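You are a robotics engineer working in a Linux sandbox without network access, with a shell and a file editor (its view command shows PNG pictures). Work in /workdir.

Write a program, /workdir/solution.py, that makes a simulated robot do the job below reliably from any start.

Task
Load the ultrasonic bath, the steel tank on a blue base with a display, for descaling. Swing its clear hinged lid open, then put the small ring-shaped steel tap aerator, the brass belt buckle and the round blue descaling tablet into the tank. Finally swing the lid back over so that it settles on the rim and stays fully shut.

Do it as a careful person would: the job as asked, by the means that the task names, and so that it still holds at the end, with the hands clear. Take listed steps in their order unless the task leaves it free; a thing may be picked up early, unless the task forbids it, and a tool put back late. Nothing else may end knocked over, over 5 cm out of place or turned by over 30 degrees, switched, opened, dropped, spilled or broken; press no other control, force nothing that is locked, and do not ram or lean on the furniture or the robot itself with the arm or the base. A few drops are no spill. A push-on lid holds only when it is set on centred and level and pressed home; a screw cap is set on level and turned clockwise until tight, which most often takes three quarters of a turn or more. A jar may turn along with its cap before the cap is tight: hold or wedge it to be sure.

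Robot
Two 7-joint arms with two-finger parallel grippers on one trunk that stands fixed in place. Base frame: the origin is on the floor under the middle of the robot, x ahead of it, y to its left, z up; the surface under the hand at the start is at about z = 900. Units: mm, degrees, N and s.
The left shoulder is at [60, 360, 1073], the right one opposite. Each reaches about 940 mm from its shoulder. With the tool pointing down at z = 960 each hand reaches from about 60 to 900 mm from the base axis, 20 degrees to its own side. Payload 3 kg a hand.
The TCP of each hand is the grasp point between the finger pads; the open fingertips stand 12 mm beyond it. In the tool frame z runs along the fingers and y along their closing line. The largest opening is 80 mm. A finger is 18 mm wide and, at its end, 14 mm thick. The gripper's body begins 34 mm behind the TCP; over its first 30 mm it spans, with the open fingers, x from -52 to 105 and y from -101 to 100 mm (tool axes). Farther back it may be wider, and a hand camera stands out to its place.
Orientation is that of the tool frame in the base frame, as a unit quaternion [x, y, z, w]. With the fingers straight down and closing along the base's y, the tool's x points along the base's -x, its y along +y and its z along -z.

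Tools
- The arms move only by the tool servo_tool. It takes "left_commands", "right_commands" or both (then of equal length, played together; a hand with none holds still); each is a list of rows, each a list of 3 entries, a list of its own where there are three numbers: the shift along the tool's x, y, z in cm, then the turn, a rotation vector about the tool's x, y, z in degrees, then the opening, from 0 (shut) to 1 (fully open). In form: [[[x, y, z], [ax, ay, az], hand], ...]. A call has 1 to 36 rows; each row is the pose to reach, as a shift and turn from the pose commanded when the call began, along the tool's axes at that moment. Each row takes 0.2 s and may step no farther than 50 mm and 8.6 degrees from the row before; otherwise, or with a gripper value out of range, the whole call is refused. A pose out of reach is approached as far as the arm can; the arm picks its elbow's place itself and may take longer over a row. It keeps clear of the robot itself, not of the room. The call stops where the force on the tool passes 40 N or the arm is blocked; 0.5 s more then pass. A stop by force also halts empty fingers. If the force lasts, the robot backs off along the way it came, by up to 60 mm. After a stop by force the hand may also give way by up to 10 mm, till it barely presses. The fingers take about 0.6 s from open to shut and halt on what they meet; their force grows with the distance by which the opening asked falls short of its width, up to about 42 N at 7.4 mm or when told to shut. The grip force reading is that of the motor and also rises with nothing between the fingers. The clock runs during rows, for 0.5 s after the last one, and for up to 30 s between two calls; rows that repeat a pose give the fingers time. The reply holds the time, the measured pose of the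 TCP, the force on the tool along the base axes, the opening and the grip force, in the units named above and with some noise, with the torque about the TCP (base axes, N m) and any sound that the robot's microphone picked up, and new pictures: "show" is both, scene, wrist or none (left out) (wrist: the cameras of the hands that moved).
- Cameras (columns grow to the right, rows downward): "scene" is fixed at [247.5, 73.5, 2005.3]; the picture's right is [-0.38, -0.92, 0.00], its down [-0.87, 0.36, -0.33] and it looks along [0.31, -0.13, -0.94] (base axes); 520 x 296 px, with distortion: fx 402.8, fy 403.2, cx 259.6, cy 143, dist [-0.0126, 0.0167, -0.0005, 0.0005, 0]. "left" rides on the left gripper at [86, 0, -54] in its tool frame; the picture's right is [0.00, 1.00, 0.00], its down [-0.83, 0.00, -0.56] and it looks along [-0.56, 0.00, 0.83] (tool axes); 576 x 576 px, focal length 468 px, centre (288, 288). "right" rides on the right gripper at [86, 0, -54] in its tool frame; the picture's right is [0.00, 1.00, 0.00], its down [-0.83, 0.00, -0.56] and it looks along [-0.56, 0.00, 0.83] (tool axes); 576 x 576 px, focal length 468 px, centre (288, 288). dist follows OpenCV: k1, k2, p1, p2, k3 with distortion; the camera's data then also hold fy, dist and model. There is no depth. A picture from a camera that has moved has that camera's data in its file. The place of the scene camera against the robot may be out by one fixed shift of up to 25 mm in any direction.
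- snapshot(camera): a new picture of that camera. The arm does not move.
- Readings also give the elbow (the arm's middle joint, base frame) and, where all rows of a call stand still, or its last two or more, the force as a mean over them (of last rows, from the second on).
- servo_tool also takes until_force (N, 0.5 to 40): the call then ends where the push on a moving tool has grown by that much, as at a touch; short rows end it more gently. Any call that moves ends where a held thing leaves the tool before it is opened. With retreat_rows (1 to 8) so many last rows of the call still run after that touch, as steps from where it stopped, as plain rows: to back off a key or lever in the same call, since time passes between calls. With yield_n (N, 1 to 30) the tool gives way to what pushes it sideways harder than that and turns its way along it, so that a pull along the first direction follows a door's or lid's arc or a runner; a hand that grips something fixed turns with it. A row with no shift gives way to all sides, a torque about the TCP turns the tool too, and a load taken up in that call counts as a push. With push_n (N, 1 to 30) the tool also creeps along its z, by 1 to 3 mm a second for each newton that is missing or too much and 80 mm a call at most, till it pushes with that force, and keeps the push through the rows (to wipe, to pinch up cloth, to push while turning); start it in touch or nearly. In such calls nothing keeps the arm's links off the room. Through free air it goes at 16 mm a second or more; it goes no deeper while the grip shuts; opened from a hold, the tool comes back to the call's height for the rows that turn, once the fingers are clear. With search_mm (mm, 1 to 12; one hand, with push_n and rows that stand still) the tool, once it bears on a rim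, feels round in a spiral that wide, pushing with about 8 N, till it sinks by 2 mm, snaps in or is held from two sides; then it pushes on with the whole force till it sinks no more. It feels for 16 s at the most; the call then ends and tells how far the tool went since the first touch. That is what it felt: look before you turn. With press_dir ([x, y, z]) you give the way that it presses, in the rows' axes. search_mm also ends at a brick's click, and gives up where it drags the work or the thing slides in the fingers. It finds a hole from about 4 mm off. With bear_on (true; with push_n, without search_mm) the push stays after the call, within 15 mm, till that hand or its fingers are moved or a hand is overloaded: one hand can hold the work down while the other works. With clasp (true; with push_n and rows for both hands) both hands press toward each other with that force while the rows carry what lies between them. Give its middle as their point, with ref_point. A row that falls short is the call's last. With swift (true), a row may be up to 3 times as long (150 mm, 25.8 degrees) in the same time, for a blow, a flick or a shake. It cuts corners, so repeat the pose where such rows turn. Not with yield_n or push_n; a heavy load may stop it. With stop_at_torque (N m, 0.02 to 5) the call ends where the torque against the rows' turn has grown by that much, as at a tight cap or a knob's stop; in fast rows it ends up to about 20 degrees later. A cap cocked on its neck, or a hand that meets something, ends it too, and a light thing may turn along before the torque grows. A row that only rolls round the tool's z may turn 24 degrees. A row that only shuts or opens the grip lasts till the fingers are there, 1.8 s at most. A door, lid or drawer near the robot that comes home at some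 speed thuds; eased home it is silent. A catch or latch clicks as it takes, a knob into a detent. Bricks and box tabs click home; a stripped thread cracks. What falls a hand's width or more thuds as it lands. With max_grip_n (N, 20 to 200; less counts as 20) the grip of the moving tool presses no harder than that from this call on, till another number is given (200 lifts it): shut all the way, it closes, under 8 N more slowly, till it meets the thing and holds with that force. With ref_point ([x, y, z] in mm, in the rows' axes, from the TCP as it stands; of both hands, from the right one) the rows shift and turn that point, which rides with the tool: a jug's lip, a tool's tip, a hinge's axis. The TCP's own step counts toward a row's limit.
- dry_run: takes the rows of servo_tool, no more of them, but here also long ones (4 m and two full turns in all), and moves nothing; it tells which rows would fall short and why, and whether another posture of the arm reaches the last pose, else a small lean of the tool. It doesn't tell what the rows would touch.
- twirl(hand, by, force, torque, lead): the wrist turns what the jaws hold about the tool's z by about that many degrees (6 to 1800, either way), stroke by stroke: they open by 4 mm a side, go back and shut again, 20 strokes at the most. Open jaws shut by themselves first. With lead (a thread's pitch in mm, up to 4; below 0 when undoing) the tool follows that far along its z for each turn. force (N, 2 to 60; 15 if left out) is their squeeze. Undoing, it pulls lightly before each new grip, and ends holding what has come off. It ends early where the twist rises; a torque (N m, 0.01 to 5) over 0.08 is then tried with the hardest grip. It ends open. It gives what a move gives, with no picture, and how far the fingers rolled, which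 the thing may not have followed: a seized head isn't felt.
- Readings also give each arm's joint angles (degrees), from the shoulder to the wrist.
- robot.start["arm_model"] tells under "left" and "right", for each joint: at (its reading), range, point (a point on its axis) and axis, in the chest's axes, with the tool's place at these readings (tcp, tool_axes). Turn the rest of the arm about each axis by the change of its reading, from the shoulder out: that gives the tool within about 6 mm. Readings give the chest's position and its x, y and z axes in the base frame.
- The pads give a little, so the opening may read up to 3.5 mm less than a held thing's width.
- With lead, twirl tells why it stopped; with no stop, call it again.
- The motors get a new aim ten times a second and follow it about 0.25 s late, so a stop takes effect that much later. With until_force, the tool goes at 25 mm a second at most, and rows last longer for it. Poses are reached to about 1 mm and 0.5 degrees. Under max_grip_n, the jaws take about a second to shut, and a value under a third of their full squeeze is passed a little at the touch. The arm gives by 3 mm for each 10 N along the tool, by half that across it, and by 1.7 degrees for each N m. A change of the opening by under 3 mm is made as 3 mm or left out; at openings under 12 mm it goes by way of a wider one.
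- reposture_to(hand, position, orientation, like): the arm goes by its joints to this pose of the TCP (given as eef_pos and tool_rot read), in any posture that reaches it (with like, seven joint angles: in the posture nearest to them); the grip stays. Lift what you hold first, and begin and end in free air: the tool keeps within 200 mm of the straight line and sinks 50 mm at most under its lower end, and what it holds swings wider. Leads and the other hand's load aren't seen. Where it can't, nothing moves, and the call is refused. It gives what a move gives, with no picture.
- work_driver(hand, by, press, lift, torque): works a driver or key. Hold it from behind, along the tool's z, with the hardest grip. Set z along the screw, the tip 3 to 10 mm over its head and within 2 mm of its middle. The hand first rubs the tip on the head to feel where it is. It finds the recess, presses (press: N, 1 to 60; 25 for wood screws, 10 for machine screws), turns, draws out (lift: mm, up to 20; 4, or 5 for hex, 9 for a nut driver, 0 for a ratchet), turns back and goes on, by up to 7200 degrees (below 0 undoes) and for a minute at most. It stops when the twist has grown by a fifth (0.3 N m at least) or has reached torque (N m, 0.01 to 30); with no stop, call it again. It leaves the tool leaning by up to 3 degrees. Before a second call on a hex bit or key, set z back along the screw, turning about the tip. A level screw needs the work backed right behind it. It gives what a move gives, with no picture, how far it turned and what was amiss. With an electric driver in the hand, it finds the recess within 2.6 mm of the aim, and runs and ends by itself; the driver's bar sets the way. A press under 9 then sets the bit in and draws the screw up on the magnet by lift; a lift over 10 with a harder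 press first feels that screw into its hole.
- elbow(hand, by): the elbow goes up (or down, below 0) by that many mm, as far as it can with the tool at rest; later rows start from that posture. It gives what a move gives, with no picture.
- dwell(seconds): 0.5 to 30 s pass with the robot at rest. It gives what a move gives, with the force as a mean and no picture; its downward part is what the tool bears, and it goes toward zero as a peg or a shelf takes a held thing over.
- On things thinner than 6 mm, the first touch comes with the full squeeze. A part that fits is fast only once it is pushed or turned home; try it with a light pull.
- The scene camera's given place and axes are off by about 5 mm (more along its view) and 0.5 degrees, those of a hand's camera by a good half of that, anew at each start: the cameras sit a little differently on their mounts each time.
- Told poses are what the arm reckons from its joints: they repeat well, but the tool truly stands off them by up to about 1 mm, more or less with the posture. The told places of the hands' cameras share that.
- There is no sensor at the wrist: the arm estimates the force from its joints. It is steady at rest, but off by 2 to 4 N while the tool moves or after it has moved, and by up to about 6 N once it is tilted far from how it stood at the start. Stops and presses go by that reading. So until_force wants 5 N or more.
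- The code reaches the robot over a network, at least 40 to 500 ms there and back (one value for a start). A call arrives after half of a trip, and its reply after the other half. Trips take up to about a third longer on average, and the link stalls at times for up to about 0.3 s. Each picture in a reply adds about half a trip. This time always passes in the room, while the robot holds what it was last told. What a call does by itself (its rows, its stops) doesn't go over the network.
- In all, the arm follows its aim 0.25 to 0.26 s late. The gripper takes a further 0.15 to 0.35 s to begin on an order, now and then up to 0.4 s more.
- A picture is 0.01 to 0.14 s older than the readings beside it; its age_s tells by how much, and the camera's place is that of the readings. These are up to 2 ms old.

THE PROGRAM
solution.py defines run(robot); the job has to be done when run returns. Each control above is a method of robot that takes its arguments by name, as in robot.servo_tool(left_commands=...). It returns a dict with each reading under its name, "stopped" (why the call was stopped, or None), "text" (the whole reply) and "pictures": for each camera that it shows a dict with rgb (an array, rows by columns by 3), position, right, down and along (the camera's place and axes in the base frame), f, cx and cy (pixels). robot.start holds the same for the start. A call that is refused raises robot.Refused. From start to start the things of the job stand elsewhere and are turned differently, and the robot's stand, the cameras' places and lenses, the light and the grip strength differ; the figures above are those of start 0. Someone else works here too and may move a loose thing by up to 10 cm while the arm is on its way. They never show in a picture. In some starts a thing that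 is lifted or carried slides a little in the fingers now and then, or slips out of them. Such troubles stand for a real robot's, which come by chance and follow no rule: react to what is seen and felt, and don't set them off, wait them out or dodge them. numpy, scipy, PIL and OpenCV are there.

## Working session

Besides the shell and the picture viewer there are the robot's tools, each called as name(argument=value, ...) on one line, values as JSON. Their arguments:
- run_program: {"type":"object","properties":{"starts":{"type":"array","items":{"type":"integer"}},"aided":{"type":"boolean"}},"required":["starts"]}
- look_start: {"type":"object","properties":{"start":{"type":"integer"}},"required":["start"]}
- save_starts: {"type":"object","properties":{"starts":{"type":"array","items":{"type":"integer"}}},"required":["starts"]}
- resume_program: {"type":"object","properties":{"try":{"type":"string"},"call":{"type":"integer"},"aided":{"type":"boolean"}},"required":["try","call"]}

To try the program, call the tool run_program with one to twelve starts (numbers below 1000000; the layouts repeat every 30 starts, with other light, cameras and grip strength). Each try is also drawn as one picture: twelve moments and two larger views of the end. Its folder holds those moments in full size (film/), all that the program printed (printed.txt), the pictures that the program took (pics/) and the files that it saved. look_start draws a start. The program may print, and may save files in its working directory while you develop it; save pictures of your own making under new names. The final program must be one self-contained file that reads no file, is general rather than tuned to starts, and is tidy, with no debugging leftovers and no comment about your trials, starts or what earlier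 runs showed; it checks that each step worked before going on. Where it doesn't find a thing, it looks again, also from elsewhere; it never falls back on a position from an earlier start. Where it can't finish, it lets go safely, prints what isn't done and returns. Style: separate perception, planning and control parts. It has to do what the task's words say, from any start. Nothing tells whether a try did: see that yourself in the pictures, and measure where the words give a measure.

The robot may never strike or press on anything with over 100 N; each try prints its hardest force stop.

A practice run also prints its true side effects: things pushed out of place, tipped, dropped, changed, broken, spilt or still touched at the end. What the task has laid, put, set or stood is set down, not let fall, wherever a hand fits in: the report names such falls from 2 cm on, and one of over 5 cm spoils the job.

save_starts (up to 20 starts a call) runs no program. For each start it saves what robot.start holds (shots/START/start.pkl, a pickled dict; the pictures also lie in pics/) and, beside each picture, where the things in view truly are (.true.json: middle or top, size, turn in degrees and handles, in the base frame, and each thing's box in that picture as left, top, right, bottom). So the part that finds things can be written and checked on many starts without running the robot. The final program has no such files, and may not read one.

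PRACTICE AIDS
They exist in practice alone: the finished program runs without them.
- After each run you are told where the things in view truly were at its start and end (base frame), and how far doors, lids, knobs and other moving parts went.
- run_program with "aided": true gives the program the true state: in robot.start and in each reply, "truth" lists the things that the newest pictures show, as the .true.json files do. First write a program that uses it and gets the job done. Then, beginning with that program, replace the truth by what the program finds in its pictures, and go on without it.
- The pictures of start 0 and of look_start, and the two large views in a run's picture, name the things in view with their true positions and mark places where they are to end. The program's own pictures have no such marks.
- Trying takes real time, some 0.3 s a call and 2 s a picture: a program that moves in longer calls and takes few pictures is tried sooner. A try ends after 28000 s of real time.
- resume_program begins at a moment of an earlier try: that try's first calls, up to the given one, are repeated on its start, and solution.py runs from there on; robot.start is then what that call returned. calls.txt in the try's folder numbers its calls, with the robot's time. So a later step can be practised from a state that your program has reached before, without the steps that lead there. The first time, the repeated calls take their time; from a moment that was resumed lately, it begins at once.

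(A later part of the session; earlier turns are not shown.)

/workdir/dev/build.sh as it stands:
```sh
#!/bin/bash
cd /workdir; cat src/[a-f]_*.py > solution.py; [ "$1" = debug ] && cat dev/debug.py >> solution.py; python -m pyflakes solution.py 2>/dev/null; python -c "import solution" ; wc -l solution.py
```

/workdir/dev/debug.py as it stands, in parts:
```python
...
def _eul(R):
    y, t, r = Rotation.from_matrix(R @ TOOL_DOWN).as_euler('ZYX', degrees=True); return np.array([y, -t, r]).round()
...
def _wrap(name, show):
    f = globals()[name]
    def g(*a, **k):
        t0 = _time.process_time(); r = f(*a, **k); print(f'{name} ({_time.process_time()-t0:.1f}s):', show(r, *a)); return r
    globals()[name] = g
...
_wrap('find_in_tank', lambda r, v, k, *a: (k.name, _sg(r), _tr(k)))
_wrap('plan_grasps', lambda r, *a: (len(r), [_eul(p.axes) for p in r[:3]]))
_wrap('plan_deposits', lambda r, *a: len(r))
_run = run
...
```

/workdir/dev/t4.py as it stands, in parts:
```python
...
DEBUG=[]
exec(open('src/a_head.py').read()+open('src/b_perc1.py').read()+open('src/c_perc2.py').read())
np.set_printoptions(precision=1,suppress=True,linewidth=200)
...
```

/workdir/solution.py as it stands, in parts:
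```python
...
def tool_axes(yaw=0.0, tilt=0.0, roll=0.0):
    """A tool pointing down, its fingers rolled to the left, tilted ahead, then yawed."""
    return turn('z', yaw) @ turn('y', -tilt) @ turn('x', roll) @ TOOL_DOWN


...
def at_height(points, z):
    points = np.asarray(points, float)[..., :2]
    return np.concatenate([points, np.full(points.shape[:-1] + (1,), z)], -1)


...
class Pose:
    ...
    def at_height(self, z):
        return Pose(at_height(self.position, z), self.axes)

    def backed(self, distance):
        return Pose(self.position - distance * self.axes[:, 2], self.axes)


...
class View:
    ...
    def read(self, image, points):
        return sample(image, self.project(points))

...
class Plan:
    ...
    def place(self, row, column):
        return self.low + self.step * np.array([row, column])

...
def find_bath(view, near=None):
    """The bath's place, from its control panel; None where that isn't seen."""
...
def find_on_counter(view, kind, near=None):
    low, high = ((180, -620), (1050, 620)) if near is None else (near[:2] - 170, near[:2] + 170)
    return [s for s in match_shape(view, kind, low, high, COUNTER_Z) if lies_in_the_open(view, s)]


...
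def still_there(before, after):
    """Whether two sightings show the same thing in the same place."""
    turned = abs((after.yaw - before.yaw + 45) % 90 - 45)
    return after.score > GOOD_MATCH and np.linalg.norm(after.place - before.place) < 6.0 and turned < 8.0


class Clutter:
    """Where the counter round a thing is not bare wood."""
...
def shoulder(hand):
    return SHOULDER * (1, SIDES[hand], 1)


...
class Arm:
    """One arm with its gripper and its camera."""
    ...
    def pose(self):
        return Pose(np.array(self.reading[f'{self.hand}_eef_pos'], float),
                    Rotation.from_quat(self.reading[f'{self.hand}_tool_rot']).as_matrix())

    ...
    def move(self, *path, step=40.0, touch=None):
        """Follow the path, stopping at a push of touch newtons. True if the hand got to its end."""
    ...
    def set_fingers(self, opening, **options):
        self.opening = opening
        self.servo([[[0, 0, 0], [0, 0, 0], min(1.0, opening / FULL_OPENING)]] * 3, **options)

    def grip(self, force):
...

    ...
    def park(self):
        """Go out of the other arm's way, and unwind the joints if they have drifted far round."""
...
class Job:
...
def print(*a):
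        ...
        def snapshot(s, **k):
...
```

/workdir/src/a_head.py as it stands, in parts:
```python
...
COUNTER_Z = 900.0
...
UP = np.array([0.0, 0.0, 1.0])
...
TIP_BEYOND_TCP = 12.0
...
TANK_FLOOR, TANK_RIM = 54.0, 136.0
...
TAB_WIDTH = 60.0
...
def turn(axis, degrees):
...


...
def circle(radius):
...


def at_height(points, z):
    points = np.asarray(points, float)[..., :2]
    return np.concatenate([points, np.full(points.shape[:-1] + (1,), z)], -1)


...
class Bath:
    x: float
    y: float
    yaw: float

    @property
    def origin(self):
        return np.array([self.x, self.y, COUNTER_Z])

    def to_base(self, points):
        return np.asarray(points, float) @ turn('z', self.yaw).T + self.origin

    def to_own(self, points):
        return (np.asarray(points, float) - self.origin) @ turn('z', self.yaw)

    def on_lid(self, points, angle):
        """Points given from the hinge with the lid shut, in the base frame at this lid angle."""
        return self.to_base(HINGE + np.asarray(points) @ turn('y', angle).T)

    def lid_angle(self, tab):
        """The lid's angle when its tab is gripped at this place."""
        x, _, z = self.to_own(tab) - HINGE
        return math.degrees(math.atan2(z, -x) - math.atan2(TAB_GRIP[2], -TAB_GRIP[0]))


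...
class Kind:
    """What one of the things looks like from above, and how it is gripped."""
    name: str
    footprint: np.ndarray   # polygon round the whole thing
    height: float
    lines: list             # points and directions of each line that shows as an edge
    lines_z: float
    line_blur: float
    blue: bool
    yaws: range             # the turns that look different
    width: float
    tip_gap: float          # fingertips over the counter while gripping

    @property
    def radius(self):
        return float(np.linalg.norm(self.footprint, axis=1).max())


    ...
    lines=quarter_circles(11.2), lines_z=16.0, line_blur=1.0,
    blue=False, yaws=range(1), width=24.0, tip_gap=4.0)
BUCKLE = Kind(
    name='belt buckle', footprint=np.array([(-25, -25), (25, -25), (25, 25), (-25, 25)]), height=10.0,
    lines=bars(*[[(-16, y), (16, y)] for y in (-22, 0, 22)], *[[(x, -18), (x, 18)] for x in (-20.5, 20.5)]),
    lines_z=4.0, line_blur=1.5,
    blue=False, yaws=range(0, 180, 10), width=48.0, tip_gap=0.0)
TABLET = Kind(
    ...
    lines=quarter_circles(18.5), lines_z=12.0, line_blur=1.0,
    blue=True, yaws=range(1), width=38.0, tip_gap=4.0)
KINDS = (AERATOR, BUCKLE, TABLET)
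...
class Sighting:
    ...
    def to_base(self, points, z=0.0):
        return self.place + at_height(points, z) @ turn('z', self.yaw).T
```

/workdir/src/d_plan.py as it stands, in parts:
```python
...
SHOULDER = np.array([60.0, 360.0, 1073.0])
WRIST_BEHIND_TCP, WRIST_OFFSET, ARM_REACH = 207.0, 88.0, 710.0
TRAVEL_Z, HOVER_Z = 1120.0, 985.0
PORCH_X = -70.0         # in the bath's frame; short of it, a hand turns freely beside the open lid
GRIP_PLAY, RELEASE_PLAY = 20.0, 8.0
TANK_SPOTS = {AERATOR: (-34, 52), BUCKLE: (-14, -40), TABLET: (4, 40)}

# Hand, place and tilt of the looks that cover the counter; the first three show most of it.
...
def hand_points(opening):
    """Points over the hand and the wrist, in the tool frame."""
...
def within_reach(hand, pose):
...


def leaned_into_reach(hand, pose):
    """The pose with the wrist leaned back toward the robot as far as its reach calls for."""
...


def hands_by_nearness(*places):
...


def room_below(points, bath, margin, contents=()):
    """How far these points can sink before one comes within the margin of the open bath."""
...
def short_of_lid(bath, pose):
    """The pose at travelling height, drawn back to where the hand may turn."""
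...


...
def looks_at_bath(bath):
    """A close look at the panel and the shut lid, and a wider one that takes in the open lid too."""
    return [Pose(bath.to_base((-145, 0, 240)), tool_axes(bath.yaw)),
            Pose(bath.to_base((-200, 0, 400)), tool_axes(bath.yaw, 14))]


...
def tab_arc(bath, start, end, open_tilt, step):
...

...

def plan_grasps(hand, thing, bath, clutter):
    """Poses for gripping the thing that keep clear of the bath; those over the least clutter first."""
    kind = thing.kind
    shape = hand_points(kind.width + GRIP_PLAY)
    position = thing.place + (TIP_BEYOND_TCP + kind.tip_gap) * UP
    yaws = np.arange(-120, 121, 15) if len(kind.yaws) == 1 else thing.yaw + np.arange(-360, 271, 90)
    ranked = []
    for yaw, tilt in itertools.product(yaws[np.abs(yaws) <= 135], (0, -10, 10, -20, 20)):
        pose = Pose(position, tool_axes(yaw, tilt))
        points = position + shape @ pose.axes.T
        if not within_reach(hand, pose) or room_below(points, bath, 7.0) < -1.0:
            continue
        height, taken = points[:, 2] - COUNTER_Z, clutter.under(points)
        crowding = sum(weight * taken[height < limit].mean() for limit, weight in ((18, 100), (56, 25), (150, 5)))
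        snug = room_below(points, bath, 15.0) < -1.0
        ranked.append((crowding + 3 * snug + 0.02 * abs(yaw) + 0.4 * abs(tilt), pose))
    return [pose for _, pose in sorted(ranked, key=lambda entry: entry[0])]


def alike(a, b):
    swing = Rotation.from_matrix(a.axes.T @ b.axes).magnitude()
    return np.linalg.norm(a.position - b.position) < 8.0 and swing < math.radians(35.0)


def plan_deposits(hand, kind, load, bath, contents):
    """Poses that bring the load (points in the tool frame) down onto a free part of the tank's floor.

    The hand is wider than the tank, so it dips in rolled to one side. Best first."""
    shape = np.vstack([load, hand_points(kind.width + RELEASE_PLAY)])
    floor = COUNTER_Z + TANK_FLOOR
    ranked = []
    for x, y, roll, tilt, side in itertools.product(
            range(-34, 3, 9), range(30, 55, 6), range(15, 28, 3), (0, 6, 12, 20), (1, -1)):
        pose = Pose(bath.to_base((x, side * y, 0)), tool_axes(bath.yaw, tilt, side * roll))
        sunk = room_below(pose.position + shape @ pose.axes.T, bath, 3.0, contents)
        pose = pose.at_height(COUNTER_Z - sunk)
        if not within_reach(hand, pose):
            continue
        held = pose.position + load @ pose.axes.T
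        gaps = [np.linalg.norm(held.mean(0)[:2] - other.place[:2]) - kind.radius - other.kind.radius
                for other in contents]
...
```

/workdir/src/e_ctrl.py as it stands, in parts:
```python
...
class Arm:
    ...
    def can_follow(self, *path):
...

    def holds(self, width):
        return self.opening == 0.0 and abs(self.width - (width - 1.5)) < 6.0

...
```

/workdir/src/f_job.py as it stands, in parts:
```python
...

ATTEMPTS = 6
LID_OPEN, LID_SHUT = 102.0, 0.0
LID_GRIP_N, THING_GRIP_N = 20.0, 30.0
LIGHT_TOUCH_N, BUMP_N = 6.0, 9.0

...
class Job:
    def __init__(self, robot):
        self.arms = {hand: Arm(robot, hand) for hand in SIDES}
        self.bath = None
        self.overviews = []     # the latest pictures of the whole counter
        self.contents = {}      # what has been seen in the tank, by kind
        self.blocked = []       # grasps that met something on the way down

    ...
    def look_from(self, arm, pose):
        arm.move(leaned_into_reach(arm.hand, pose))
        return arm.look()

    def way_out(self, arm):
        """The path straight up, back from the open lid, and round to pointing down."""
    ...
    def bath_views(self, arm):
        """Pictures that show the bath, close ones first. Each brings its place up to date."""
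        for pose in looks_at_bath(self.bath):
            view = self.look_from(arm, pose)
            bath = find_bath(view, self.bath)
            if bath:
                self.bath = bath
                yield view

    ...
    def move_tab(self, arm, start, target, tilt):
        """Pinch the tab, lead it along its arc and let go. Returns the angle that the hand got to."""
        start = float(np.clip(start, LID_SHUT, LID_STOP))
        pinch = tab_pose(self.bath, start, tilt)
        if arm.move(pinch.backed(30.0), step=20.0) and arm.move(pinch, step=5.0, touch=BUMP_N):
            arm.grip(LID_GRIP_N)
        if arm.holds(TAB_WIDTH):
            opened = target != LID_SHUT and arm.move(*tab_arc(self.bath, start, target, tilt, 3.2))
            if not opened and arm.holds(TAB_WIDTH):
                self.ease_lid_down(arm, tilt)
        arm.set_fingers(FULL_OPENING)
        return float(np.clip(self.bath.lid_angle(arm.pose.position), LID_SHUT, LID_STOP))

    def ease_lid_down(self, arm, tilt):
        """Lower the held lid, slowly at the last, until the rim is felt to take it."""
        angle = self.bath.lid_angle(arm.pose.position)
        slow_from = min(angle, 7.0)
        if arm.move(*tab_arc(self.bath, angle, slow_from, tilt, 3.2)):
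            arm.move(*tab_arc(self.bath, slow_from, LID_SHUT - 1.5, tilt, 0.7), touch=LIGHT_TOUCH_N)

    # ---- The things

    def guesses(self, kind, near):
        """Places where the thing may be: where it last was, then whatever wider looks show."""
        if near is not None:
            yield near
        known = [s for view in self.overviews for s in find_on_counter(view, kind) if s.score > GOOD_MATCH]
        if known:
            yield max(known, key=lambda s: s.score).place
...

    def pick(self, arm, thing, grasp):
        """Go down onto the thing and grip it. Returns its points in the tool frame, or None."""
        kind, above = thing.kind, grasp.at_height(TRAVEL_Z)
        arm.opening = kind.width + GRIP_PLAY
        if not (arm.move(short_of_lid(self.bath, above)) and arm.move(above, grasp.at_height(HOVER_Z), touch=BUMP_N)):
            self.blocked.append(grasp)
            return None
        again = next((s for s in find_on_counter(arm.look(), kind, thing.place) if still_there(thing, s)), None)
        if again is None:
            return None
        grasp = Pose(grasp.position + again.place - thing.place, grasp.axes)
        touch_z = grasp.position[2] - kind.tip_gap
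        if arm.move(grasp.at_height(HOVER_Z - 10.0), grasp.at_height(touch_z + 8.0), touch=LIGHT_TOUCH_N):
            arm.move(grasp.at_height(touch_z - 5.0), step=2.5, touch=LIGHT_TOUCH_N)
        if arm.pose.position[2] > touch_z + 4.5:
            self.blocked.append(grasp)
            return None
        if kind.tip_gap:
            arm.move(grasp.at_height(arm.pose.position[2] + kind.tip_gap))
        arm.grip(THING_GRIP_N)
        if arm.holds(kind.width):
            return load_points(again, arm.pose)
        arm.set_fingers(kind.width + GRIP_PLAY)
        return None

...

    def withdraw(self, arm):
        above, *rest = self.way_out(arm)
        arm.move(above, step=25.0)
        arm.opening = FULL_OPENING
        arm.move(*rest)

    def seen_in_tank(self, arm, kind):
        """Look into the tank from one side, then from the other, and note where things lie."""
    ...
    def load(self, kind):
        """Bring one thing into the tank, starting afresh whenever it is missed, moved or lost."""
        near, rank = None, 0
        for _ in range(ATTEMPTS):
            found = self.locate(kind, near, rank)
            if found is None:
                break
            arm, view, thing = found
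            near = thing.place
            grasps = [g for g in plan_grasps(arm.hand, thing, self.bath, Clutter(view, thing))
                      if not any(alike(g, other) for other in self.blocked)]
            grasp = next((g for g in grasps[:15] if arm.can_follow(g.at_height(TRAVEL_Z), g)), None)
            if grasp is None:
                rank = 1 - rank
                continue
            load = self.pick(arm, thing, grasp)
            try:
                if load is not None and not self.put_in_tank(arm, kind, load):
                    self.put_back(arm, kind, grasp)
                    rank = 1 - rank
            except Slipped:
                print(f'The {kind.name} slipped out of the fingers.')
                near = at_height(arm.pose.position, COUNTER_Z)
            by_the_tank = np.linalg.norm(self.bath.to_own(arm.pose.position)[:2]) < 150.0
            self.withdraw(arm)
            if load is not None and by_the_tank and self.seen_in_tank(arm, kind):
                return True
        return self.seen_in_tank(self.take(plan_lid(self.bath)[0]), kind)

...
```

```bash
cd /workdir; cat src/[a-f]_*.py > solution.py; cat >> solution.py <<'E'

def run(robot):
    np.set_printoptions(precision=1, suppress=True)
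    arm = Arm(robot, 'left')
    Arm(robot,'right').park()
    def truth():
        r = robot.snapshot(camera='left')
        return next((t for t in r['truth'] if 'buckle' in t['name']), None)
    t = next(t for t in robot.start['truth'] if 'buckle' in t['name'])
    for skew in (15, 30, 45, 22, -22, 38):
        c = np.array(t['centre']); yaw = (t['yaw'] + skew + 45) % 90 - 45
        g = Pose(at_height(c, 912), tool_axes(yaw))
        arm.opening = 80
        arm.move(g.at_height(1000)); arm.move(g.at_height(920)); arm.move(g.at_height(907), step=2.5, touch=6)
        arm.grip(30); w = arm.width
        ok = arm.move(g.at_height(930), step=10)
        arm.move(Pose(g.at_height(930).position, tool_axes(yaw, 0, 20)), g.at_height(930))
        t2 = truth()
        print(skew, 'hand', round(yaw), 'before', t['yaw'], 'w', w, arm.width, ok, t2 and (np.array(t2['centre']) - arm.pose.position, t2['yaw'], t2['tilt']))
        arm.move(g.at_height(912.5), step=5); arm.set_fingers(80); arm.move(g.at_height(1000))
        t = truth()
E
```

```text
(no output)
```

run_program(starts=[35], aided=true)

```text
start 35: the program ran to its end; ended at 109 s after 67 calls; force stops 1, the hardest at 40 N; side effects: none; picture: runs/010_start35/film.png
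truly, at the start (base frame, mm): ultrasonic bath lid middle [795.0, -20.0, 1041.0], turned to -0.0 degrees (shut 0.0, open 105.0); tap aerator middle [585.0, 92.0, 908.0], turned 170.0 degrees; ultrasonic bath top [800.0, -20.0, 954.0], turned -90.0 degrees; brass belt buckle middle [604.0, 9.0, 904.0], turned -46.0 degrees; descaling tablet middle [533.0, -333.0, 908.0], turned 86.0 degrees
truly, at the end (base frame, mm): ultrasonic bath lid middle [796.0, -20.0, 1041.0], turned to -0.0 degrees (shut 0.0, open 105.0); tap aerator middle [585.0, 92.0, 908.0], turned 170.0 degrees; ultrasonic bath top [801.0, -20.0, 954.0], turned -90.0 degrees; brass belt buckle middle [583.0, 15.0, 905.0], turned -10.0 degrees; descaling tablet middle [533.0, -333.0, 908.0], turned 86.0 degrees; ultrasonic bath time button middle [702.0, 50.0, 946.0], slid to -0.0 (shut 0.0, open 3.0); shower rose middle [610.0, -100.0, 908.0], turned -50.0 degrees; ultrasonic bath start button middle [703.0, -90.0, 946.0], slid to -0.0 (shut 0.0, open 3.0); yellow duster middle [442.0, 19.0, 901.0], its own corners [[314.0, 138.0, 901.0], [322.0, -101.0, 901.0], [563.0, -93.0, 901.0], [553.0, 143.0, 901.0]], 100% lying open; ultrasonic bath middle [783.0, -20.0, 968.0], turned -90.0 degrees; sponge middle [600.0, 250.0, 916.0]; battery charger refresh button middle [625.0, -300.0, 925.0], slid to -0.0 (shut 0.0, open 3.0); battery charger middle [680.0, -300.0, 918.0], turned -90.0 degrees; battery tester button middle [626.0, -434.0, 927.0], slid to -0.0 (shut 0.0, open 3.0); ultrasonic bath cord middle [1003.0, -4.0, 963.0]; battery tester middle [660.0, -460.0, 919.0], turned -90.0 degrees
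truly, parts that move: ultrasonic bath lid turns from 0 (shut) to 105 (open) degrees: -0 at the start, -0 to -0 on the way, -0 at the end; battery tester button slides from 0 (shut) to 3 (open) mm: -0 at the start, -0 to -0 on the way, -0 at the end; battery charger refresh button slides from 0 (shut) to 3 (open) mm: -0 at the start, -0 to -0 on the way, -0 at the end; wind-up torch crank turns from 0 (shut) to 360 (open) degrees: 0 at the start, 0 to 0 on the way, 0 at the end; ultrasonic bath time button slides from 0 (shut) to 3 (open) mm: -0 at the start, -0 to -0 on the way, -0 at the end; ultrasonic bath start button slides from 0 (shut) to 3 (open) mm: -0 at the start, -0 to -0 on the way, -0 at the end
15 hand -31 before -46.0 w 71.8 0.0 True (array([ -0.9,   2.6, -26.5]), -32.0, 0)
30 hand -2 before -32.0 w 58.1 58.1 True (array([-0.5,  1.6, -8.4]), -31.0, 0)
45 hand 42 before -3.0 w 58.5 58.5 True (array([-0.7,  0.4, -9.4]), -4.0, 0)
22 hand 18 before -4.0 w 47.9 47.9 True (array([-9. , -1.8, -8.4]), 17.0, 1)
-22 hand -5 before 17.0 w 48.3 48.3 True (array([-7.5,  2.8, -8.5]), -8.0, 1)
38 hand 32 before -6.0 w 58.9 58.9 True (array([-0.7,  0.6, -9.6]), -5.0, 2)
```

```bash
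cd /workdir; head -14 runs/010_start35/calls.txt | cut -c1-330; grep -n -i "stop" runs/010_start35/calls.txt | cut -c1-300
```

```text
1 2.3 s servo_tool
2 5.7 s servo_tool
3 7.2 s servo_tool
4 9.2 s servo_tool
5 10.3 s servo_tool
6 11.7 s servo_tool
7 13.9 s servo_tool
8 14.2 s snapshot
9 16.2 s servo_tool
10 19.0 s servo_tool
11 20.4 s servo_tool
12 20.8 s snapshot
13 22.9 s servo_tool
14 24.6 s servo_tool
```

View /workdir/runs/010_start35/film.png

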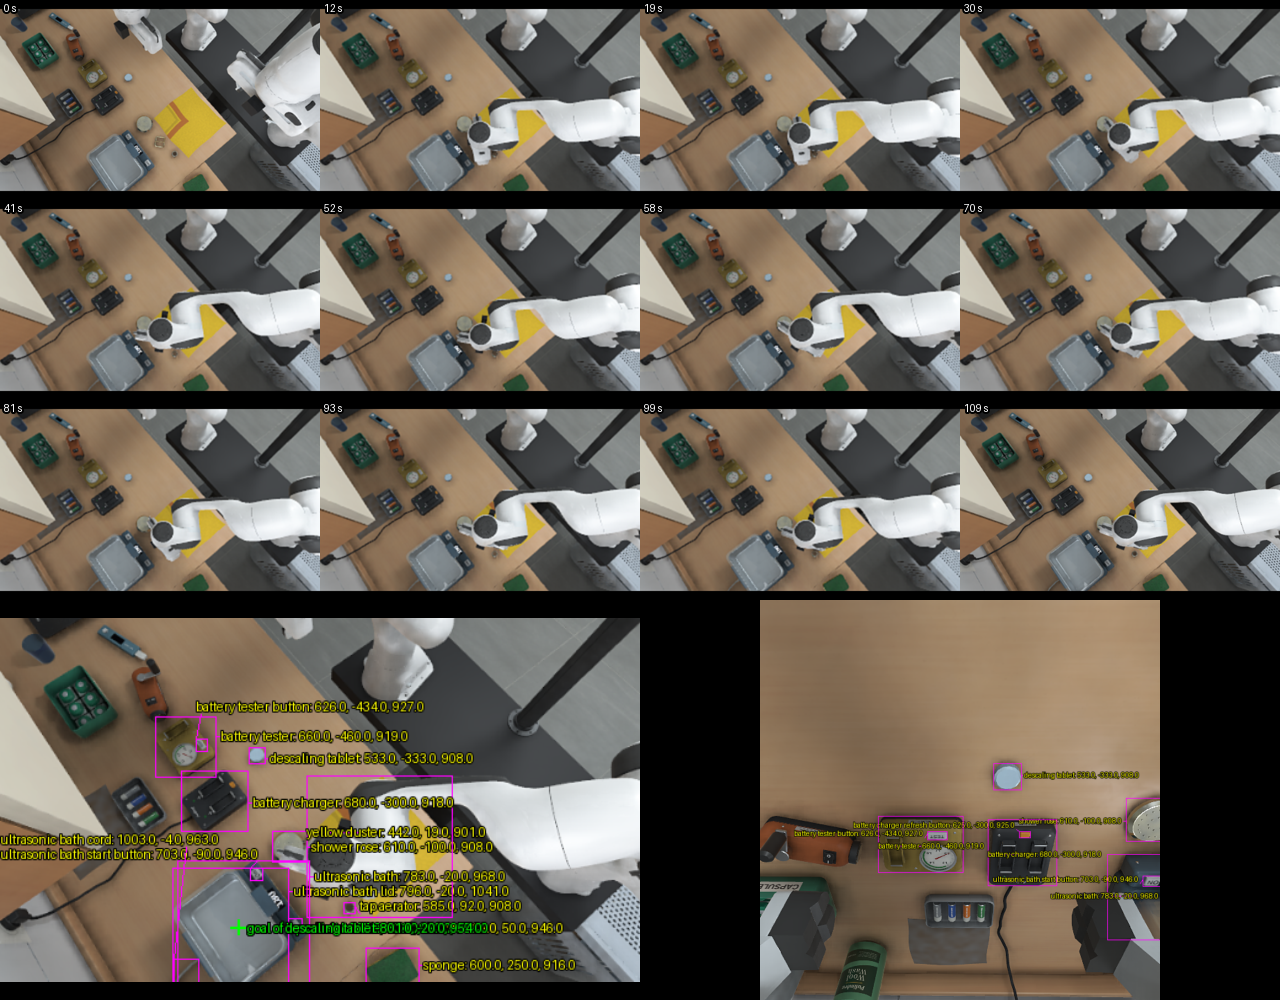

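```bash
cd /workdir; sed -i 's/for skew in (15, 30, 45, 22, -22, 38)/for skew in (15,)/' solution.py; cat dev/debug.py >> solution.py
```

```text
(no output)
```

run_program(starts=[35], aided=true)

```text
start 35: the program ran to its end; ended at 22 s after 12 calls; force stops 0; side effects: none; picture: runs/011_start35/film.png
truly, at the start (base frame, mm): ultrasonic bath lid middle [795.0, -20.0, 1041.0], turned to -0.0 degrees (shut 0.0, open 105.0); tap aerator middle [585.0, 92.0, 908.0], turned 170.0 degrees; ultrasonic bath top [800.0, -20.0, 954.0], turned -90.0 degrees; brass belt buckle middle [604.0, 9.0, 904.0], turned -46.0 degrees; descaling tablet middle [533.0, -333.0, 908.0], turned 86.0 degrees
truly, at the end (base frame, mm): ultrasonic bath lid middle [795.0, -20.0, 1041.0], turned to -0.0 degrees (shut 0.0, open 105.0); tap aerator middle [585.0, 92.0, 908.0], turned 170.0 degrees; ultrasonic bath top [800.0, -20.0, 954.0], turned -90.0 degrees; brass belt buckle middle [634.0, 55.0, 904.0], turned -32.0 degrees; descaling tablet middle [533.0, -333.0, 908.0], turned 86.0 degrees; ultrasonic bath time button middle [702.0, 50.0, 946.0], slid to -0.0 (shut 0.0, open 3.0); shower rose middle [610.0, -100.0, 908.0], turned -50.0 degrees; ultrasonic bath start button middle [702.0, -90.0, 946.0], slid to -0.0 (shut 0.0, open 3.0); yellow duster middle [437.0, 19.0, 901.0], its own corners [[306.0, 135.0, 901.0], [318.0, -104.0, 901.0], [560.0, -94.0, 901.0], [548.0, 145.0, 901.0]], 100% lying open; ultrasonic bath middle [783.0, -20.0, 968.0], turned -90.0 degrees; sponge middle [600.0, 250.0, 916.0]; battery charger refresh button middle [625.0, -300.0, 925.0], slid to -0.0 (shut 0.0, open 3.0); battery charger middle [680.0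, -300.0, 918.0], turned -90.0 degrees; ultrasonic bath cord middle [1002.0, -4.0, 963.0]; battery tester button middle [626.0, -434.0, 927.0], slid to -0.0 (shut 0.0, open 3.0); battery tester middle [660.0, -460.0, 919.0], turned -90.0 degrees
truly, parts that move: ultrasonic bath lid turns from 0 (shut) to 105 (open) degrees: -0 at the start, -0 to -0 on the way, -0 at the end; battery tester button slides from 0 (shut) to 3 (open) mm: -0 at the start, -0 to -0 on the way, -0 at the end; battery charger refresh button slides from 0 (shut) to 3 (open) mm: -0 at the start, -0 to -0 on the way, -0 at the end; wind-up torch crank turns from 0 (shut) to 360 (open) degrees: 0 at the start, 0 to 0 on the way, 0 at the end; ultrasonic bath time button slides from 0 (shut) to 3 (open) mm: -0 at the start, -0 to -0 on the way, -0 at the end; ultrasonic bath start button slides from 0 (shut) to 3 (open) mm: -0 at the start, -0 to -0 on the way, -0 at the end
```

```bash
cd /workdir; cut -c1-330 runs/011_start35/log.txt
```

```text
  t2 r park n7 [ 389.6 -400.  1249.7] [ 0.  0. -0.] F[1.9, -0.3, -0.6] w80.2 q[  4 -40  -7 129  -5  91  -2] el1367 
  t6 l  n13 [603.7   9.2 999.6] [-31.   0.  -0.] F[-0.9, -0.6, 0.5] w80.2 q[ 28  21   6 101  -2  58   3] el1339 
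  t7 l  n3 [604.    9.  919.9] [-31.  -0.  -0.] F[-0.6, 1.4, 0.7] w80.2 q[ 28  27   5 104  -3  49   4] el1317 
  t9 l  n7 [604.2   8.8 912.9] [-31.  -0.   0.] F[-0.5, 0.0, 3.1] w80.2 q[ 28  28   5 104  -4  48   4] el1315 ["stopped in row 6 (left hand): the force on the tool changed by as much as was asked; the commanded pose now lies on the row's line, as far along as the tool got"]
  t11 l set_fingers<grip n3 [603.8   8.9 913. ] [-31.   0.   0.] F[0.4, -0.7, 2.0] w47.9 q[ 28  27   5 105  -4  48   4] el1316 
  t12 l  n3 [603.9   9.  929.6] [-31.  -0.   0.] F[-0.8, -0.1, -0.3] w47.9 q[ 28  26   5 104  -4  50   4] el1320 
  t14 l  n7 [604.1   8.7 930.6] [-31.   0.   3.] F[-0.1, 0.2, 1.2] w0.0 q[ 30  26   4 104  -7  50   7] el1321 ['stopped in row 6 (left hand): the held thing left the tool; the commanded pose is now the measured one']
15 hand -31 before -46.0 w 47.9 0.0 True (array([  7.9,  12.3, -26.6]), -33.0, 0)
  t17 l  n5 [604.8   8.9 919.2] [-31.   0.   0.] F[-2.0, 1.5, 14.5] w0.0 q[ 28  27   5 104  -4  48   4] el1317 
  t20 l set_fingers n3 [605.2   8.1 920.6] [-31.   1.   1.] F[0.6, 0.5, 1.1] w79.4 q[ 28  27   5 104  -4  48   5] el1318 
  t21 l  n3 [604.4  10.7 991.9] [-31.  -1.  -1.] F[0.2, 0.2, 0.0] w79.4 q[ 27  22   6 101  -2  58   3] el1336 
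```

```bash
cd /workdir; dev/build.sh; cat > dev/t10.py <<'E'
import sys,re,glob,math; sys.path.insert(0,'.')
import solution as S, numpy as np
def reach(hand,pose):
    way = pose.backed(S.WRIST_BEHIND_TCP).position - S.shoulder(hand)
    along = way @ pose.axes[:, 2]
    return math.hypot(along, math.sqrt(max(way @ way - along ** 2, 0)) - S.WRIST_OFFSET)
for f in sorted(glob.glob(f'runs/{sys.argv[1]}_start*/log.txt')):
    hand=None
    for l in open(f):
        m=re.match(r'  t\d+ (\w) ',l)
        if m: hand={'l':'left','r':'right'}[m[1]]
        m=re.match(r'  dry (\w+) \[(.*?)\] \[(.*?)\]',l)
        if m:
            p=S.Pose(np.array(m[2].split(),float),S.tool_axes(*map(float,m[3].split())))
            r=reach(hand,p),reach(hand,p.at_height(1120))
            if max(r)>670 or m[1]=='False': print(f[5:16],hand,m[1],m[2],m[3],np.round(r))
E
python dev/t10.py 009
```

```text
1027 solution.py
009_start10 left True 675.4  27.3 979.5  0. -0. 24. [667. 705.]
009_start10 right True 684.8 -61.3 982.    1.  -0. -21. [650. 688.]
009_start10 right True 701.6  11.4 985.7  1. -0. 15. [638. 672.]
009_start14 left True 726.7  77.6 979.5 -0. -0. 24. [684. 720.]
009_start14 left True 735.3 -12.5 982.   -1.  -0. -21. [658. 691.]
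009_start14 right False 755.1  58.9 985.7 -0. -0. 15. [705. 737.]
009_start14 right True 755.1  64.9 988.3 -0. 12. 18. [669. 697.]
009_start4/ right True 703.7 107.  985.7 -1. -0. 15. [685. 716.]
009_start5/ left False 783.8 -70.1 982.1  -1.   6. -24. [705. 732.]
009_start5/ left False 776.5  26.  992.7 -1. 12. 21. [709. 739.]
009_start5/ left False 784.  -58.1 985.2  -1.   6. -18. [708. 737.]
009_start5/ left False 794.6  31.7 991.3 -1. 20. 27. [709. 735.]
009_start5/ left False 785.5  25.9 993.2 -1. 20. 24. [698. 726.]
009_start5/ left False 765.7 -75.8 985.2  -1.  -0. -24. [708. 737.]
009_start5/ left False 776.3  20.  995.  -1. 12. 15. [701. 732.]
009_start5/ left False 794.6  31.7 993.2 -1. 20. 24. [703. 730.]
009_start5/ left False 774.8 -69.9 987.1  -1.   6. -21. [701. 729.]
009_start5/ left True 792.7 -76.2 986.1  -1.  12. -27. [696. 720.]
009_start5/ right False 785.1  26.8 980.  -1. -0. 24. [702. 732.]
009_start5/ right False 785.1  20.8 982.  -1. -0. 21. [705. 735.]
009_start5/ right False 803.1  20.6 984.6 -1.  6. 21. [704. 732.]
009_start5/ right False 794.   14.7 985.2 -1.  6. 18. [697. 727.]
009_start5/ right True 785.   14.8 985.2 -1.  6. 18. [689. 719.]
```

```bash
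cd /workdir; cp -r src src_v1; python - <<'E'
import re
def sub(f,a,b):
    s=open(f).read(); assert s.count(a)==1,(f,a,s.count(a)); open(f,'w').write(s.replace(a,b))
A,D,C,J='src/a_head.py','src/d_plan.py','src/e_ctrl.py','src/f_job.py'
sub(A,"""    def on_lid(self""","""    def place(self, pose):
        \"\"\"A pose given in the bath's frame, in the base frame.\"\"\"
        return Pose(self.to_base(pose.position), turn('z', self.yaw) @ pose.axes)

    def on_lid(self""")
sub(A,"""    yaws: range             # the turns that look different
    width: float
    tip_gap: float          # fingertips over the counter while gripping
""","""    yaws: range             # the turns that look different
    grips: dict             # its width between the fingers, by the hand's turn against it
    tip_gap: float          # fingertips over the counter while gripping
    grip_force: float
""")
sub(A,"blue=False, yaws=range(1), width=24.0, tip_gap=4.0)","blue=False, yaws=range(1), grips=dict.fromkeys(range(0, 90, 15), 24.0), tip_gap=4.0, grip_force=30.0)")
sub(A,"footprint=np.array([(-25, -25), (25, -25), (25, 25), (-25, 25)]), height=10.0,","footprint=rounded_square(25.0, 13.0), height=10.0,")
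sub(A,"blue=False, yaws=range(0, 180, 10), width=48.0, tip_gap=0.0)","blue=False, yaws=range(0, 180, 10), grips={0: 48.0, 32: 60.0, 45: 60.0, 58: 60.0}, tip_gap=0.0, grip_force=40.0)")
sub(A,"blue=True, yaws=range(1), width=38.0, tip_gap=4.0)","blue=True, yaws=range(1), grips=dict.fromkeys(range(0, 90, 15), 38.0), tip_gap=4.0, grip_force=30.0)")
sub(A,"""def at_height(points, z):""","""def rounded_square(half, corner):
    arcs = circle(corner) @ turn('z', 5.0)[:2, :2]
    return arcs + np.sign(arcs) * (half - corner)


def at_height(points, z):""")
sub(A,"""        return self.place + at_height(points, z) @ turn('z', self.yaw).T
""","""        return self.place + at_height(points, z) @ turn('z', self.yaw).T


@dataclass
class Grasp:
    pose: Pose
    width: float
""")
s=open(D).read(); i=s.index('def plan_grasps')
s=s[:i]+'''def plan_grasps(hand, thing, bath, clutter):
    """Ways of gripping the thing that keep clear of the bath; those over the least clutter first."""
    kind = thing.kind
    position = thing.place + (TIP_BEYOND_TCP + kind.tip_gap) * UP
    shapes = {width: hand_points(width + GRIP_PLAY) for width in set(kind.grips.values())}
    ranked = []
    for (skew, width), quarter, tilt in itertools.product(kind.grips.items(), range(4), (0, -10, 10, -20, 20)):
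        yaw = (thing.yaw + skew + 90 * quarter + 180) % 360 - 180
        pose = Pose(position, tool_axes(yaw, tilt))
        points = position + shapes[width] @ pose.axes.T
        if abs(yaw) > 135 or not within_reach(hand, pose) or room_below(points, bath, 7.0) < -1.5:
            continue
        height, taken = points[:, 2] - COUNTER_Z, clutter.under(points)
        crowding = sum(weight * taken[height < limit].mean() for limit, weight in ((18, 100), (56, 25), (150, 5)))
        snug = room_below(points, bath, 15.0) < -1.5
        cost = crowding + 3 * snug + 0.02 * abs(yaw) + 0.4 * abs(tilt) + 0.8 * (width - min(shapes))
        ranked.append((cost, Grasp(pose, width)))
    return best_first(ranked)


def plan_deposits(hand, thing, grasp, bath, contents):
    """Poses, in the bath's frame, that bring the gripped thing down on a free part of the tank's floor.

    The hand is wider than the tank, so it dips in rolled to one side. Best first."""
    kind = thing.kind
    load = np.vstack([thing.to_base(kind.footprint, z) for z in (0.0, kind.height)])
    load = (load - grasp.pose.position) @ grasp.pose.axes
    shape = np.vstack([load, hand_points(grasp.width + RELEASE_PLAY)])
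    ranked = []
    for x, y, roll, tilt, side in itertools.product(
            range(-34, 3, 9), range(30, 55, 6), range(15, 28, 3), (0, 6, 12, 20), (1, -1)):
        own = Pose(np.array([x, side * y, 0.0]), tool_axes(0.0, tilt, side * roll))
        pose = bath.place(own)
        if not within_reach(hand, pose.at_height(ENTRY_Z)):
            continue
        own = own.at_height(-room_below(pose.position + shape @ pose.axes.T, bath, 3.0, contents))
        middle = own.position + own.axes @ load.mean(0)
        gaps = [math.dist(middle[:2], bath.to_own(other.place)[:2]) - kind.radius - other.kind.radius
                for other in contents]
        fall = middle[2] - kind.height / 2 - TANK_FLOOR
        if fall < LONGEST_FALL:
            astray = math.dist((x, side * y), TANK_SPOTS[kind])
            ranked.append((fall + sum(max(0, 8 - gap) for gap in gaps) + 0.1 * astray, own))
    return best_first(ranked)


def way_in(bath, deposit):
    """The path over the front wall, just clear of the rim, and down to a little over the deposit."""
    entry = bath.place(deposit).at_height(ENTRY_Z)
    before_wall = bath.to_base((-115.0, deposit.position[1], 0.0))
    return [Pose(at_height(before_wall, ENTRY_Z), entry.axes), entry,
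            entry.at_height(COUNTER_Z + deposit.position[2] + 22.0)]


def best_first(ranked):
    return [choice for _, choice in sorted(ranked, key=lambda entry: entry[0])]


def alike(a, b):
    swing = Rotation.from_matrix(a.axes.T @ b.axes).magnitude()
    return np.linalg.norm(a.position - b.position) < 8.0 and swing < math.radians(35.0)
'''
s=s.replace("207.0, 88.0, 710.0","207.0, 88.0, 714.0").replace("TRAVEL_Z, HOVER_Z = 1120.0, 985.0","TRAVEL_Z, ENTRY_Z, HOVER_Z = 1120.0, 1078.0, 985.0")
s=s.replace("GRIP_PLAY, RELEASE_PLAY = 20.0, 8.0\n","GRIP_PLAY, RELEASE_PLAY = 20.0, 8.0\nLONGEST_FALL = 40.0\n")
s=s.replace("(-145, 0, 240)","(-165, 0, 235)")
open(D,'w').write(s)

sub(C,"abs(self.width - (width - 1.5)) < 6.0","width - 8.0 < self.width < width + 5.0")
s=open(J).read()
i,j=s.index('    def ease_lid_down'),s.index('    # ---- The things')
s=s[:i]+'''    def ease_lid_down(self, arm, tilt):
        """Lower the held lid, ever more slowly, until the rim is felt to take it."""
        def angle():
            return self.bath.lid_angle(arm.pose.position)

        slow_from = min(angle(), 10.0)
        if not arm.move(*tab_arc(self.bath, angle(), slow_from, tilt, 3.2),
                        *tab_arc(self.bath, slow_from, min(slow_from, 2.0), tilt, 1.0)[1:]):
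            return
        for _ in range(3):
            arm.move(*tab_arc(self.bath, angle(), LID_SHUT - 1.2, tilt, 0.3), touch=LIGHT_TOUCH_N)
            if angle() < 0.8:
                return

'''+s[j:]
i,j=s.index('    def pick(self'),s.index('    def withdraw')
s=s[:i]+'''    def plan_transfer(self, arm, view, thing):
        """A grasp and a deposit that the arm can reach and that have not failed before; or None."""
        def untried(pose):
            return not any(alike(pose, other) for other in self.blocked)

        grasps = [g for g in plan_grasps(arm.hand, thing, self.bath, Clutter(view, thing)) if untried(g.pose)]
        grasp = next((g for g in grasps[:15] if arm.can_follow(g.pose.at_height(TRAVEL_Z), g.pose)), None)
        if grasp is None:
            return None
        deposits = plan_deposits(arm.hand, thing, grasp, self.bath, list(self.contents.values()))
        for deposit in [d for d in deposits if untried(self.bath.place(d))][:60:3]:
            if arm.can_follow(*way_in(self.bath, deposit), self.bath.place(deposit)):
                return grasp, deposit
        return None

    def pick(self, arm, thing, grasp):
        """Go down onto the thing and grip it. True if it is held."""
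        kind, above = thing.kind, grasp.pose.at_height(TRAVEL_Z)
        arm.opening = grasp.width + GRIP_PLAY
        if not (arm.move(short_of_lid(self.bath, above)) and arm.move(above, above.at_height(HOVER_Z), touch=BUMP_N)):
            self.blocked.append(grasp.pose)
            return False
        again = next((s for s in find_on_counter(arm.look(), kind, thing.place) if still_there(thing, s)), None)
        if again is None:
            return False
        pose = Pose(grasp.pose.position + again.place - thing.place, grasp.pose.axes)
        touch_z = pose.position[2] - kind.tip_gap
        if arm.move(pose.at_height(HOVER_Z - 10.0), pose.at_height(touch_z + 8.0), touch=LIGHT_TOUCH_N):
            arm.move(pose.at_height(touch_z - 5.0), step=2.5, touch=LIGHT_TOUCH_N)
        if arm.pose.position[2] > touch_z + 4.5:
            self.blocked.append(grasp.pose)
            return False
        if kind.tip_gap:
            arm.move(pose.at_height(arm.pose.position[2] + kind.tip_gap))
        arm.grip(kind.grip_force)
        if not arm.holds(kind.widths):
            arm.set_fingers(grasp.width + GRIP_PLAY)
        return arm.holds(kind.widths)

    def carry(self, arm, kind, *path, **options):
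        arrived = arm.move(*path, **options)
        if not arrived:
            arm.grip(kind.grip_force)
        if not arm.holds(kind.widths):
            raise Slipped
        return arrived

    def put_in_tank(self, arm, kind, deposit):
        """Lower the held thing into the tank and let go of it there. False if the way was barred."""
        look = leaned_into_reach(arm.hand, looks_at_bath(self.bath)[0])
        self.carry(arm, kind, *self.way_out(arm)[:2], look, step=30.0)
        if not any(self.bath_views(arm)):
            return False
        pose = self.bath.place(deposit)
        before_wall, *descent = way_in(self.bath, deposit)
        if self.carry(arm, kind, before_wall, step=25.0) and self.carry(arm, kind, *descent, step=11.0):
            self.carry(arm, kind, pose.at_height(pose.position[2] - 2.0), step=3.0, touch=LIGHT_TOUCH_N)
        if arm.pose.position[2] > pose.position[2] + 15.0:
            self.blocked.append(pose)
            return False
        arm.set_fingers(arm.width + RELEASE_PLAY + 1.5)
        arm.move(arm.pose.at_height(ENTRY_Z), step=10.0)
        return True

    def put_back(self, arm, kind, grasp):
        above = grasp.pose.at_height(TRAVEL_Z)
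        self.carry(arm, kind, *self.way_out(arm), short_of_lid(self.bath, above), above, above.at_height(HOVER_Z))
        self.carry(arm, kind, grasp.pose.backed(-3.0), step=4.0, touch=LIGHT_TOUCH_N)
        arm.set_fingers(grasp.width + GRIP_PLAY)

'''+s[j:]
i,j=s.index('            grasps = [g for g in plan_grasps(arm.hand, thing, self.bath, Clutter(view, thing))\n                      if not any'),s.index('        return self.seen_in_tank(self.take')
s=s[:i]+'''            transfer = self.plan_transfer(arm, view, thing)
            if transfer is None:
                rank = 1 - rank
                continue
            grasp, deposit = transfer
            picked = self.pick(arm, thing, grasp)
            try:
                if picked and not self.put_in_tank(arm, kind, deposit):
                    self.put_back(arm, kind, grasp)
            except Slipped:
                print(f'The {kind.name} slipped out of the fingers.')
                near = at_height(arm.pose.position, COUNTER_Z)
            by_the_tank = np.linalg.norm(self.bath.to_own(arm.pose.position)[:2]) < 130.0
            self.withdraw(arm)
            if picked and by_the_tank and self.seen_in_tank(arm, kind):
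                return True
'''+s[j:]
s=s.replace("LID_GRIP_N, THING_GRIP_N = 20.0, 30.0\nLIGHT_TOUCH_N, BUMP_N = 6.0, 9.0","LID_GRIP_N, LIGHT_TOUCH_N, BUMP_N = 20.0, 6.0, 9.0").replace("ATTEMPTS = 6","ATTEMPTS = 8")
s=s.replace("arm.holds(TAB_WIDTH)","arm.holds([TAB_WIDTH])").replace("# grasps that met something on the way down","# poses that met something on the way down")
s=s.replace("""            view = self.look_from(arm, pose)
            bath = find_bath(view, self.bath)""","""            view = self.look_from(arm, pose)
            bath = find_bath(view, self.bath)""")
s=s.replace("""        arm.move(leaned_into_reach(arm.hand, pose))
        return arm.look()""","""        pose = leaned_into_reach(arm.hand, pose)
        if not alike(pose, arm.pose, 5.0):
            arm.move(pose)
        return arm.look()""")
s=s.replace("alike(pose, other) for","alike(pose, other, 35.0) for")
open(J,'w').write(s)
sub(D,"""def alike(a, b):
    swing = Rotation.from_matrix(a.axes.T @ b.axes).magnitude()
    return np.linalg.norm(a.position - b.position) < 8.0 and swing < math.radians(35.0)""","""def alike(a, b, degrees):
    swing = Rotation.from_matrix(a.axes.T @ b.axes).magnitude()
    return np.linalg.norm(a.position - b.position) < 8.0 and swing < math.radians(degrees)""")
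sub(C,"""    def holds(self, width):
        return self.opening == 0.0 and width - 8.0 < self.width < width + 5.0""","""    def holds(self, widths):
        return self.opening == 0.0 and min(widths) - 8.0 < self.width < max(widths) + 5.0""")
sub(A,"""    @property
    def radius(self):""","""    @property
    def widths(self):
        return set(self.grips.values())

    @property
    def radius(self):""")
sub(D,"for width in set(kind.grips.values())}","for width in kind.widths}")
sub(D,"(width - min(shapes))","(width - min(kind.widths))")
sub('dev/debug.py',"[_eul(p.axes) for p in r[:3]]","[(_eul(p.pose.axes), p.width) for p in r[:3]]")
sub('dev/debug.py',"_wrap('plan_deposits', lambda r, *a: len(r))","_wrap('plan_deposits', lambda r, *a: (len(r), r and r[0].position))")
E
dev/build.sh debug; cat > dev/t11.py <<'E'
import sys,json,glob; sys.path.insert(0,'.')
import solution as S, numpy as np
S.print=lambda *a:None
class C:
    def under(s,p): return np.zeros(len(p))
N={'tap aerator':S.AERATOR,'brass belt buckle':S.BUCKLE,'descaling tablet':S.TABLET}
for st in range(20):
    T={}
    for f in glob.glob(f'shots/{st}/pics/*.true.json'):
        d=json.load(open(f))
        for t in (d if isinstance(d,list) else d.get('things',d)): T[t['name']]=t
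    if 'ultrasonic bath lid' not in T: print(st,'?',list(T)); continue
    p=T['ultrasonic bath lid']['pivot']; bath=S.Bath(p[0]-76,p[1],0); out=f'{st} {bath.x:.0f},{bath.y:.0f}'; cont=[]
    for n,k in N.items():
        if n not in T: out+=' | -'; continue
        th=S.Sighting(k,S.at_height(T[n]['centre'],900),T[n]['yaw'] if k is S.BUCKLE else 0,1)
        h=S.hands_by_nearness(th.place,bath.origin)[0]
        G=S.plan_grasps(h,th,bath,C())
        if not G: out+=f' | {n} NO GRASP'; continue
        D=S.plan_deposits(h,th,G[0],bath,cont)
        if not D: out+=f' | {n} {h} NO DEP'; continue
        out+=f' | {h[0]} g{len(G)} {S._eul(G[0].pose.axes)[:2]} w{G[0].width:.0f} d{len(D)} {D[0].position.round()} {S._eul(D[0].axes)[1:]}'
        cont.append(S.Sighting(k,bath.to_base(S.at_height(D[0].position+D[0].axes[:,2]*8,54)),0,1))
    print(out.replace('. ',' ').replace('.]',']').replace('  ',' '))
E
python dev/t11.py
```

```text
1129 solution.py
0 750,80 | l g9 [-75 -0] w24 d684 [-25 48 80] [-0 24] | l g11 [20 -0] w48 d264 [-16 -42 82] [ -0 -21] | r g95 [ 0 -0] w38 d191 [ 2 36 88] [12 18]
1 750,80 | l g95 [ 0 -0] w24 d684 [-25 48 80] [-0 24] | l g16 [18 -0] w48 d264 [-16 -42 82] [ -0 -21] | r g95 [ 0 -0] w38 d191 [ 2 36 88] [12 18]
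2 750,80 | l g36 [-45 -0] w24 d684 [-25 48 80] [-0 24] | l g11 [-16 -0] w48 d264 [-16 -42 82] [ -0 -21] | l g95 [ 0 -0] w38 d470 [ 2 30 86] [-0 15]
3 750,80 | l g20 [-60 -0] w24 d684 [-25 48 80] [-0 24] | l g60 [10 -0] w48 d264 [-16 -42 82] [ -0 -21] | r g94 [ 0 -0] w38 d191 [ 2 36 88] [12 18]
4 700,80 | l g71 [ 0 -0] w24 d684 [-25 48 80] [-0 24] | l g29 [-31 -0] w48 d264 [-16 -42 82] [ -0 -21] | r g95 [ 0 -0] w38 d373 [ 2 30 86] [-0 15]
5 800,-20 | l g60 [ 0 -0] w24 d188 [-25 -54 83] [ 6 -27] | r g15 [-1 -0] w60 d37 [-16 30 88] [ 6 15] | r g95 [ 0 -0] w38 d222 [ 2 -30 96] [ 20 -15]
6 700,30 | l g31 [120 -0] w24 d684 [-25 48 80] [-0 24] | l g5 [-16 -0] w48 d264 [-16 -42 82] [ -0 -21] | r g95 [ 0 -0] w38 d457 [ 2 30 86] [-0 15]
7 750,30 | l g88 [ 0 -0] w24 d644 [-25 48 80] [-0 24] | l g13 [-22 -0] w48 d240 [-16 -42 82] [ -0 -21] | r g95 [ 0 -0] w38 d326 [ 2 30 88] [ 6 15]
8 700,30 | l g52 [-45 -0] w24 d684 [-25 48 80] [-0 24] | l g38 [ 8 -0] w48 d264 [-16 -42 82] [ -0 -21] | r g95 [ 0 -0] w38 d457 [ 2 30 86] [-0 15]
9 700,30 | l g95 [ 0 -0] w24 d684 [-25 48 80] [-0 24] | l g13 [-28 -0] w48 d264 [-16 -42 82] [ -0 -21] | r g95 [ 0 -0] w38 d457 [ 2 30 86] [-0 15]
10 700,-20 | l g95 [ 0 -0] w24 d679 [-25 48 80] [-0 24] | r g65 [ 0 -0] w48 d264 [-16 -42 82] [ -0 -21] | r g95 [ 0 -0] w38 d470 [ 2 30 86] [-0 15]
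11 700,80 | l g54 [-30 -0] w24 d684 [-25 48 80] [-0 24] | r g60 [11 -0] w48 d202 [-16 -42 85] [ 6 -21] | r g95 [ 0 -0] w38 d373 [ 2 30 86] [-0 15]
12 750,-20 | l g35 [ 0 -0] w24 d521 [-25 54 83] [ 6 27] | r g60 [29 -0] w48 d233 [-16 -36 83] [ -0 -18] | r g95 [ 0 -0] w38 d425 [ 2 30 86] [-0 15]
13 700,80 | l g46 [-60 -0] w24 d684 [-25 48 80] [-0 24] | l g30 [-52 -0] w48 d264 [-16 -42 82] [ -0 -21] | r g95 [ 0 -0] w38 d373 [ 2 30 86] [-0 15]
14 750,30 | l g54 [-15 -0] w24 d644 [-25 48 80] [-0 24] | l g4 [ 4 -0] w48 d240 [-16 -42 82] [ -0 -21] | r g95 [ 0 -0] w38 d326 [ 2 30 88] [ 6 15]
15 750,30 | l g66 [ 0 -0] w24 d644 [-25 48 80] [-0 24] | l g20 [-57 -0] w48 d240 [-16 -42 82] [ -0 -21] | r g95 [ 0 -0] w38 d326 [ 2 30 88] [ 6 15]
16 750,80 | l g33 [-30 -0] w24 d684 [-25 48 80] [-0 24] | l g30 [-44 -0] w48 d264 [-16 -42 82] [ -0 -21] | r g95 [ 0 -0] w38 d191 [ 2 36 88] [12 18]
17 750,30 | l g95 [ 0 -0] w24 d644 [-25 48 80] [-0 24] | l g30 [-9 -0] w48 d240 [-16 -42 82] [ -0 -21] | r g95 [ 0 -0] w38 d326 [ 2 30 88] [ 6 15]
18 700,30 | l g51 [-15 -0] w24 d684 [-25 48 80] [-0 24] | l g18 [35 -0] w48 d264 [-16 -42 82] [ -0 -21] | r g95 [ 0 -0] w38 d457 [ 2 30 86] [-0 15]
19 750,80 | l g54 [ 0 -0] w24 d684 [-25 48 80] [-0 24] | l g35 [-84 -0] w48 d264 [-16 -42 82] [ -0 -21] | r g95 [ 0 -0] w38 d191 [ 2 36 88] [12 18]
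```

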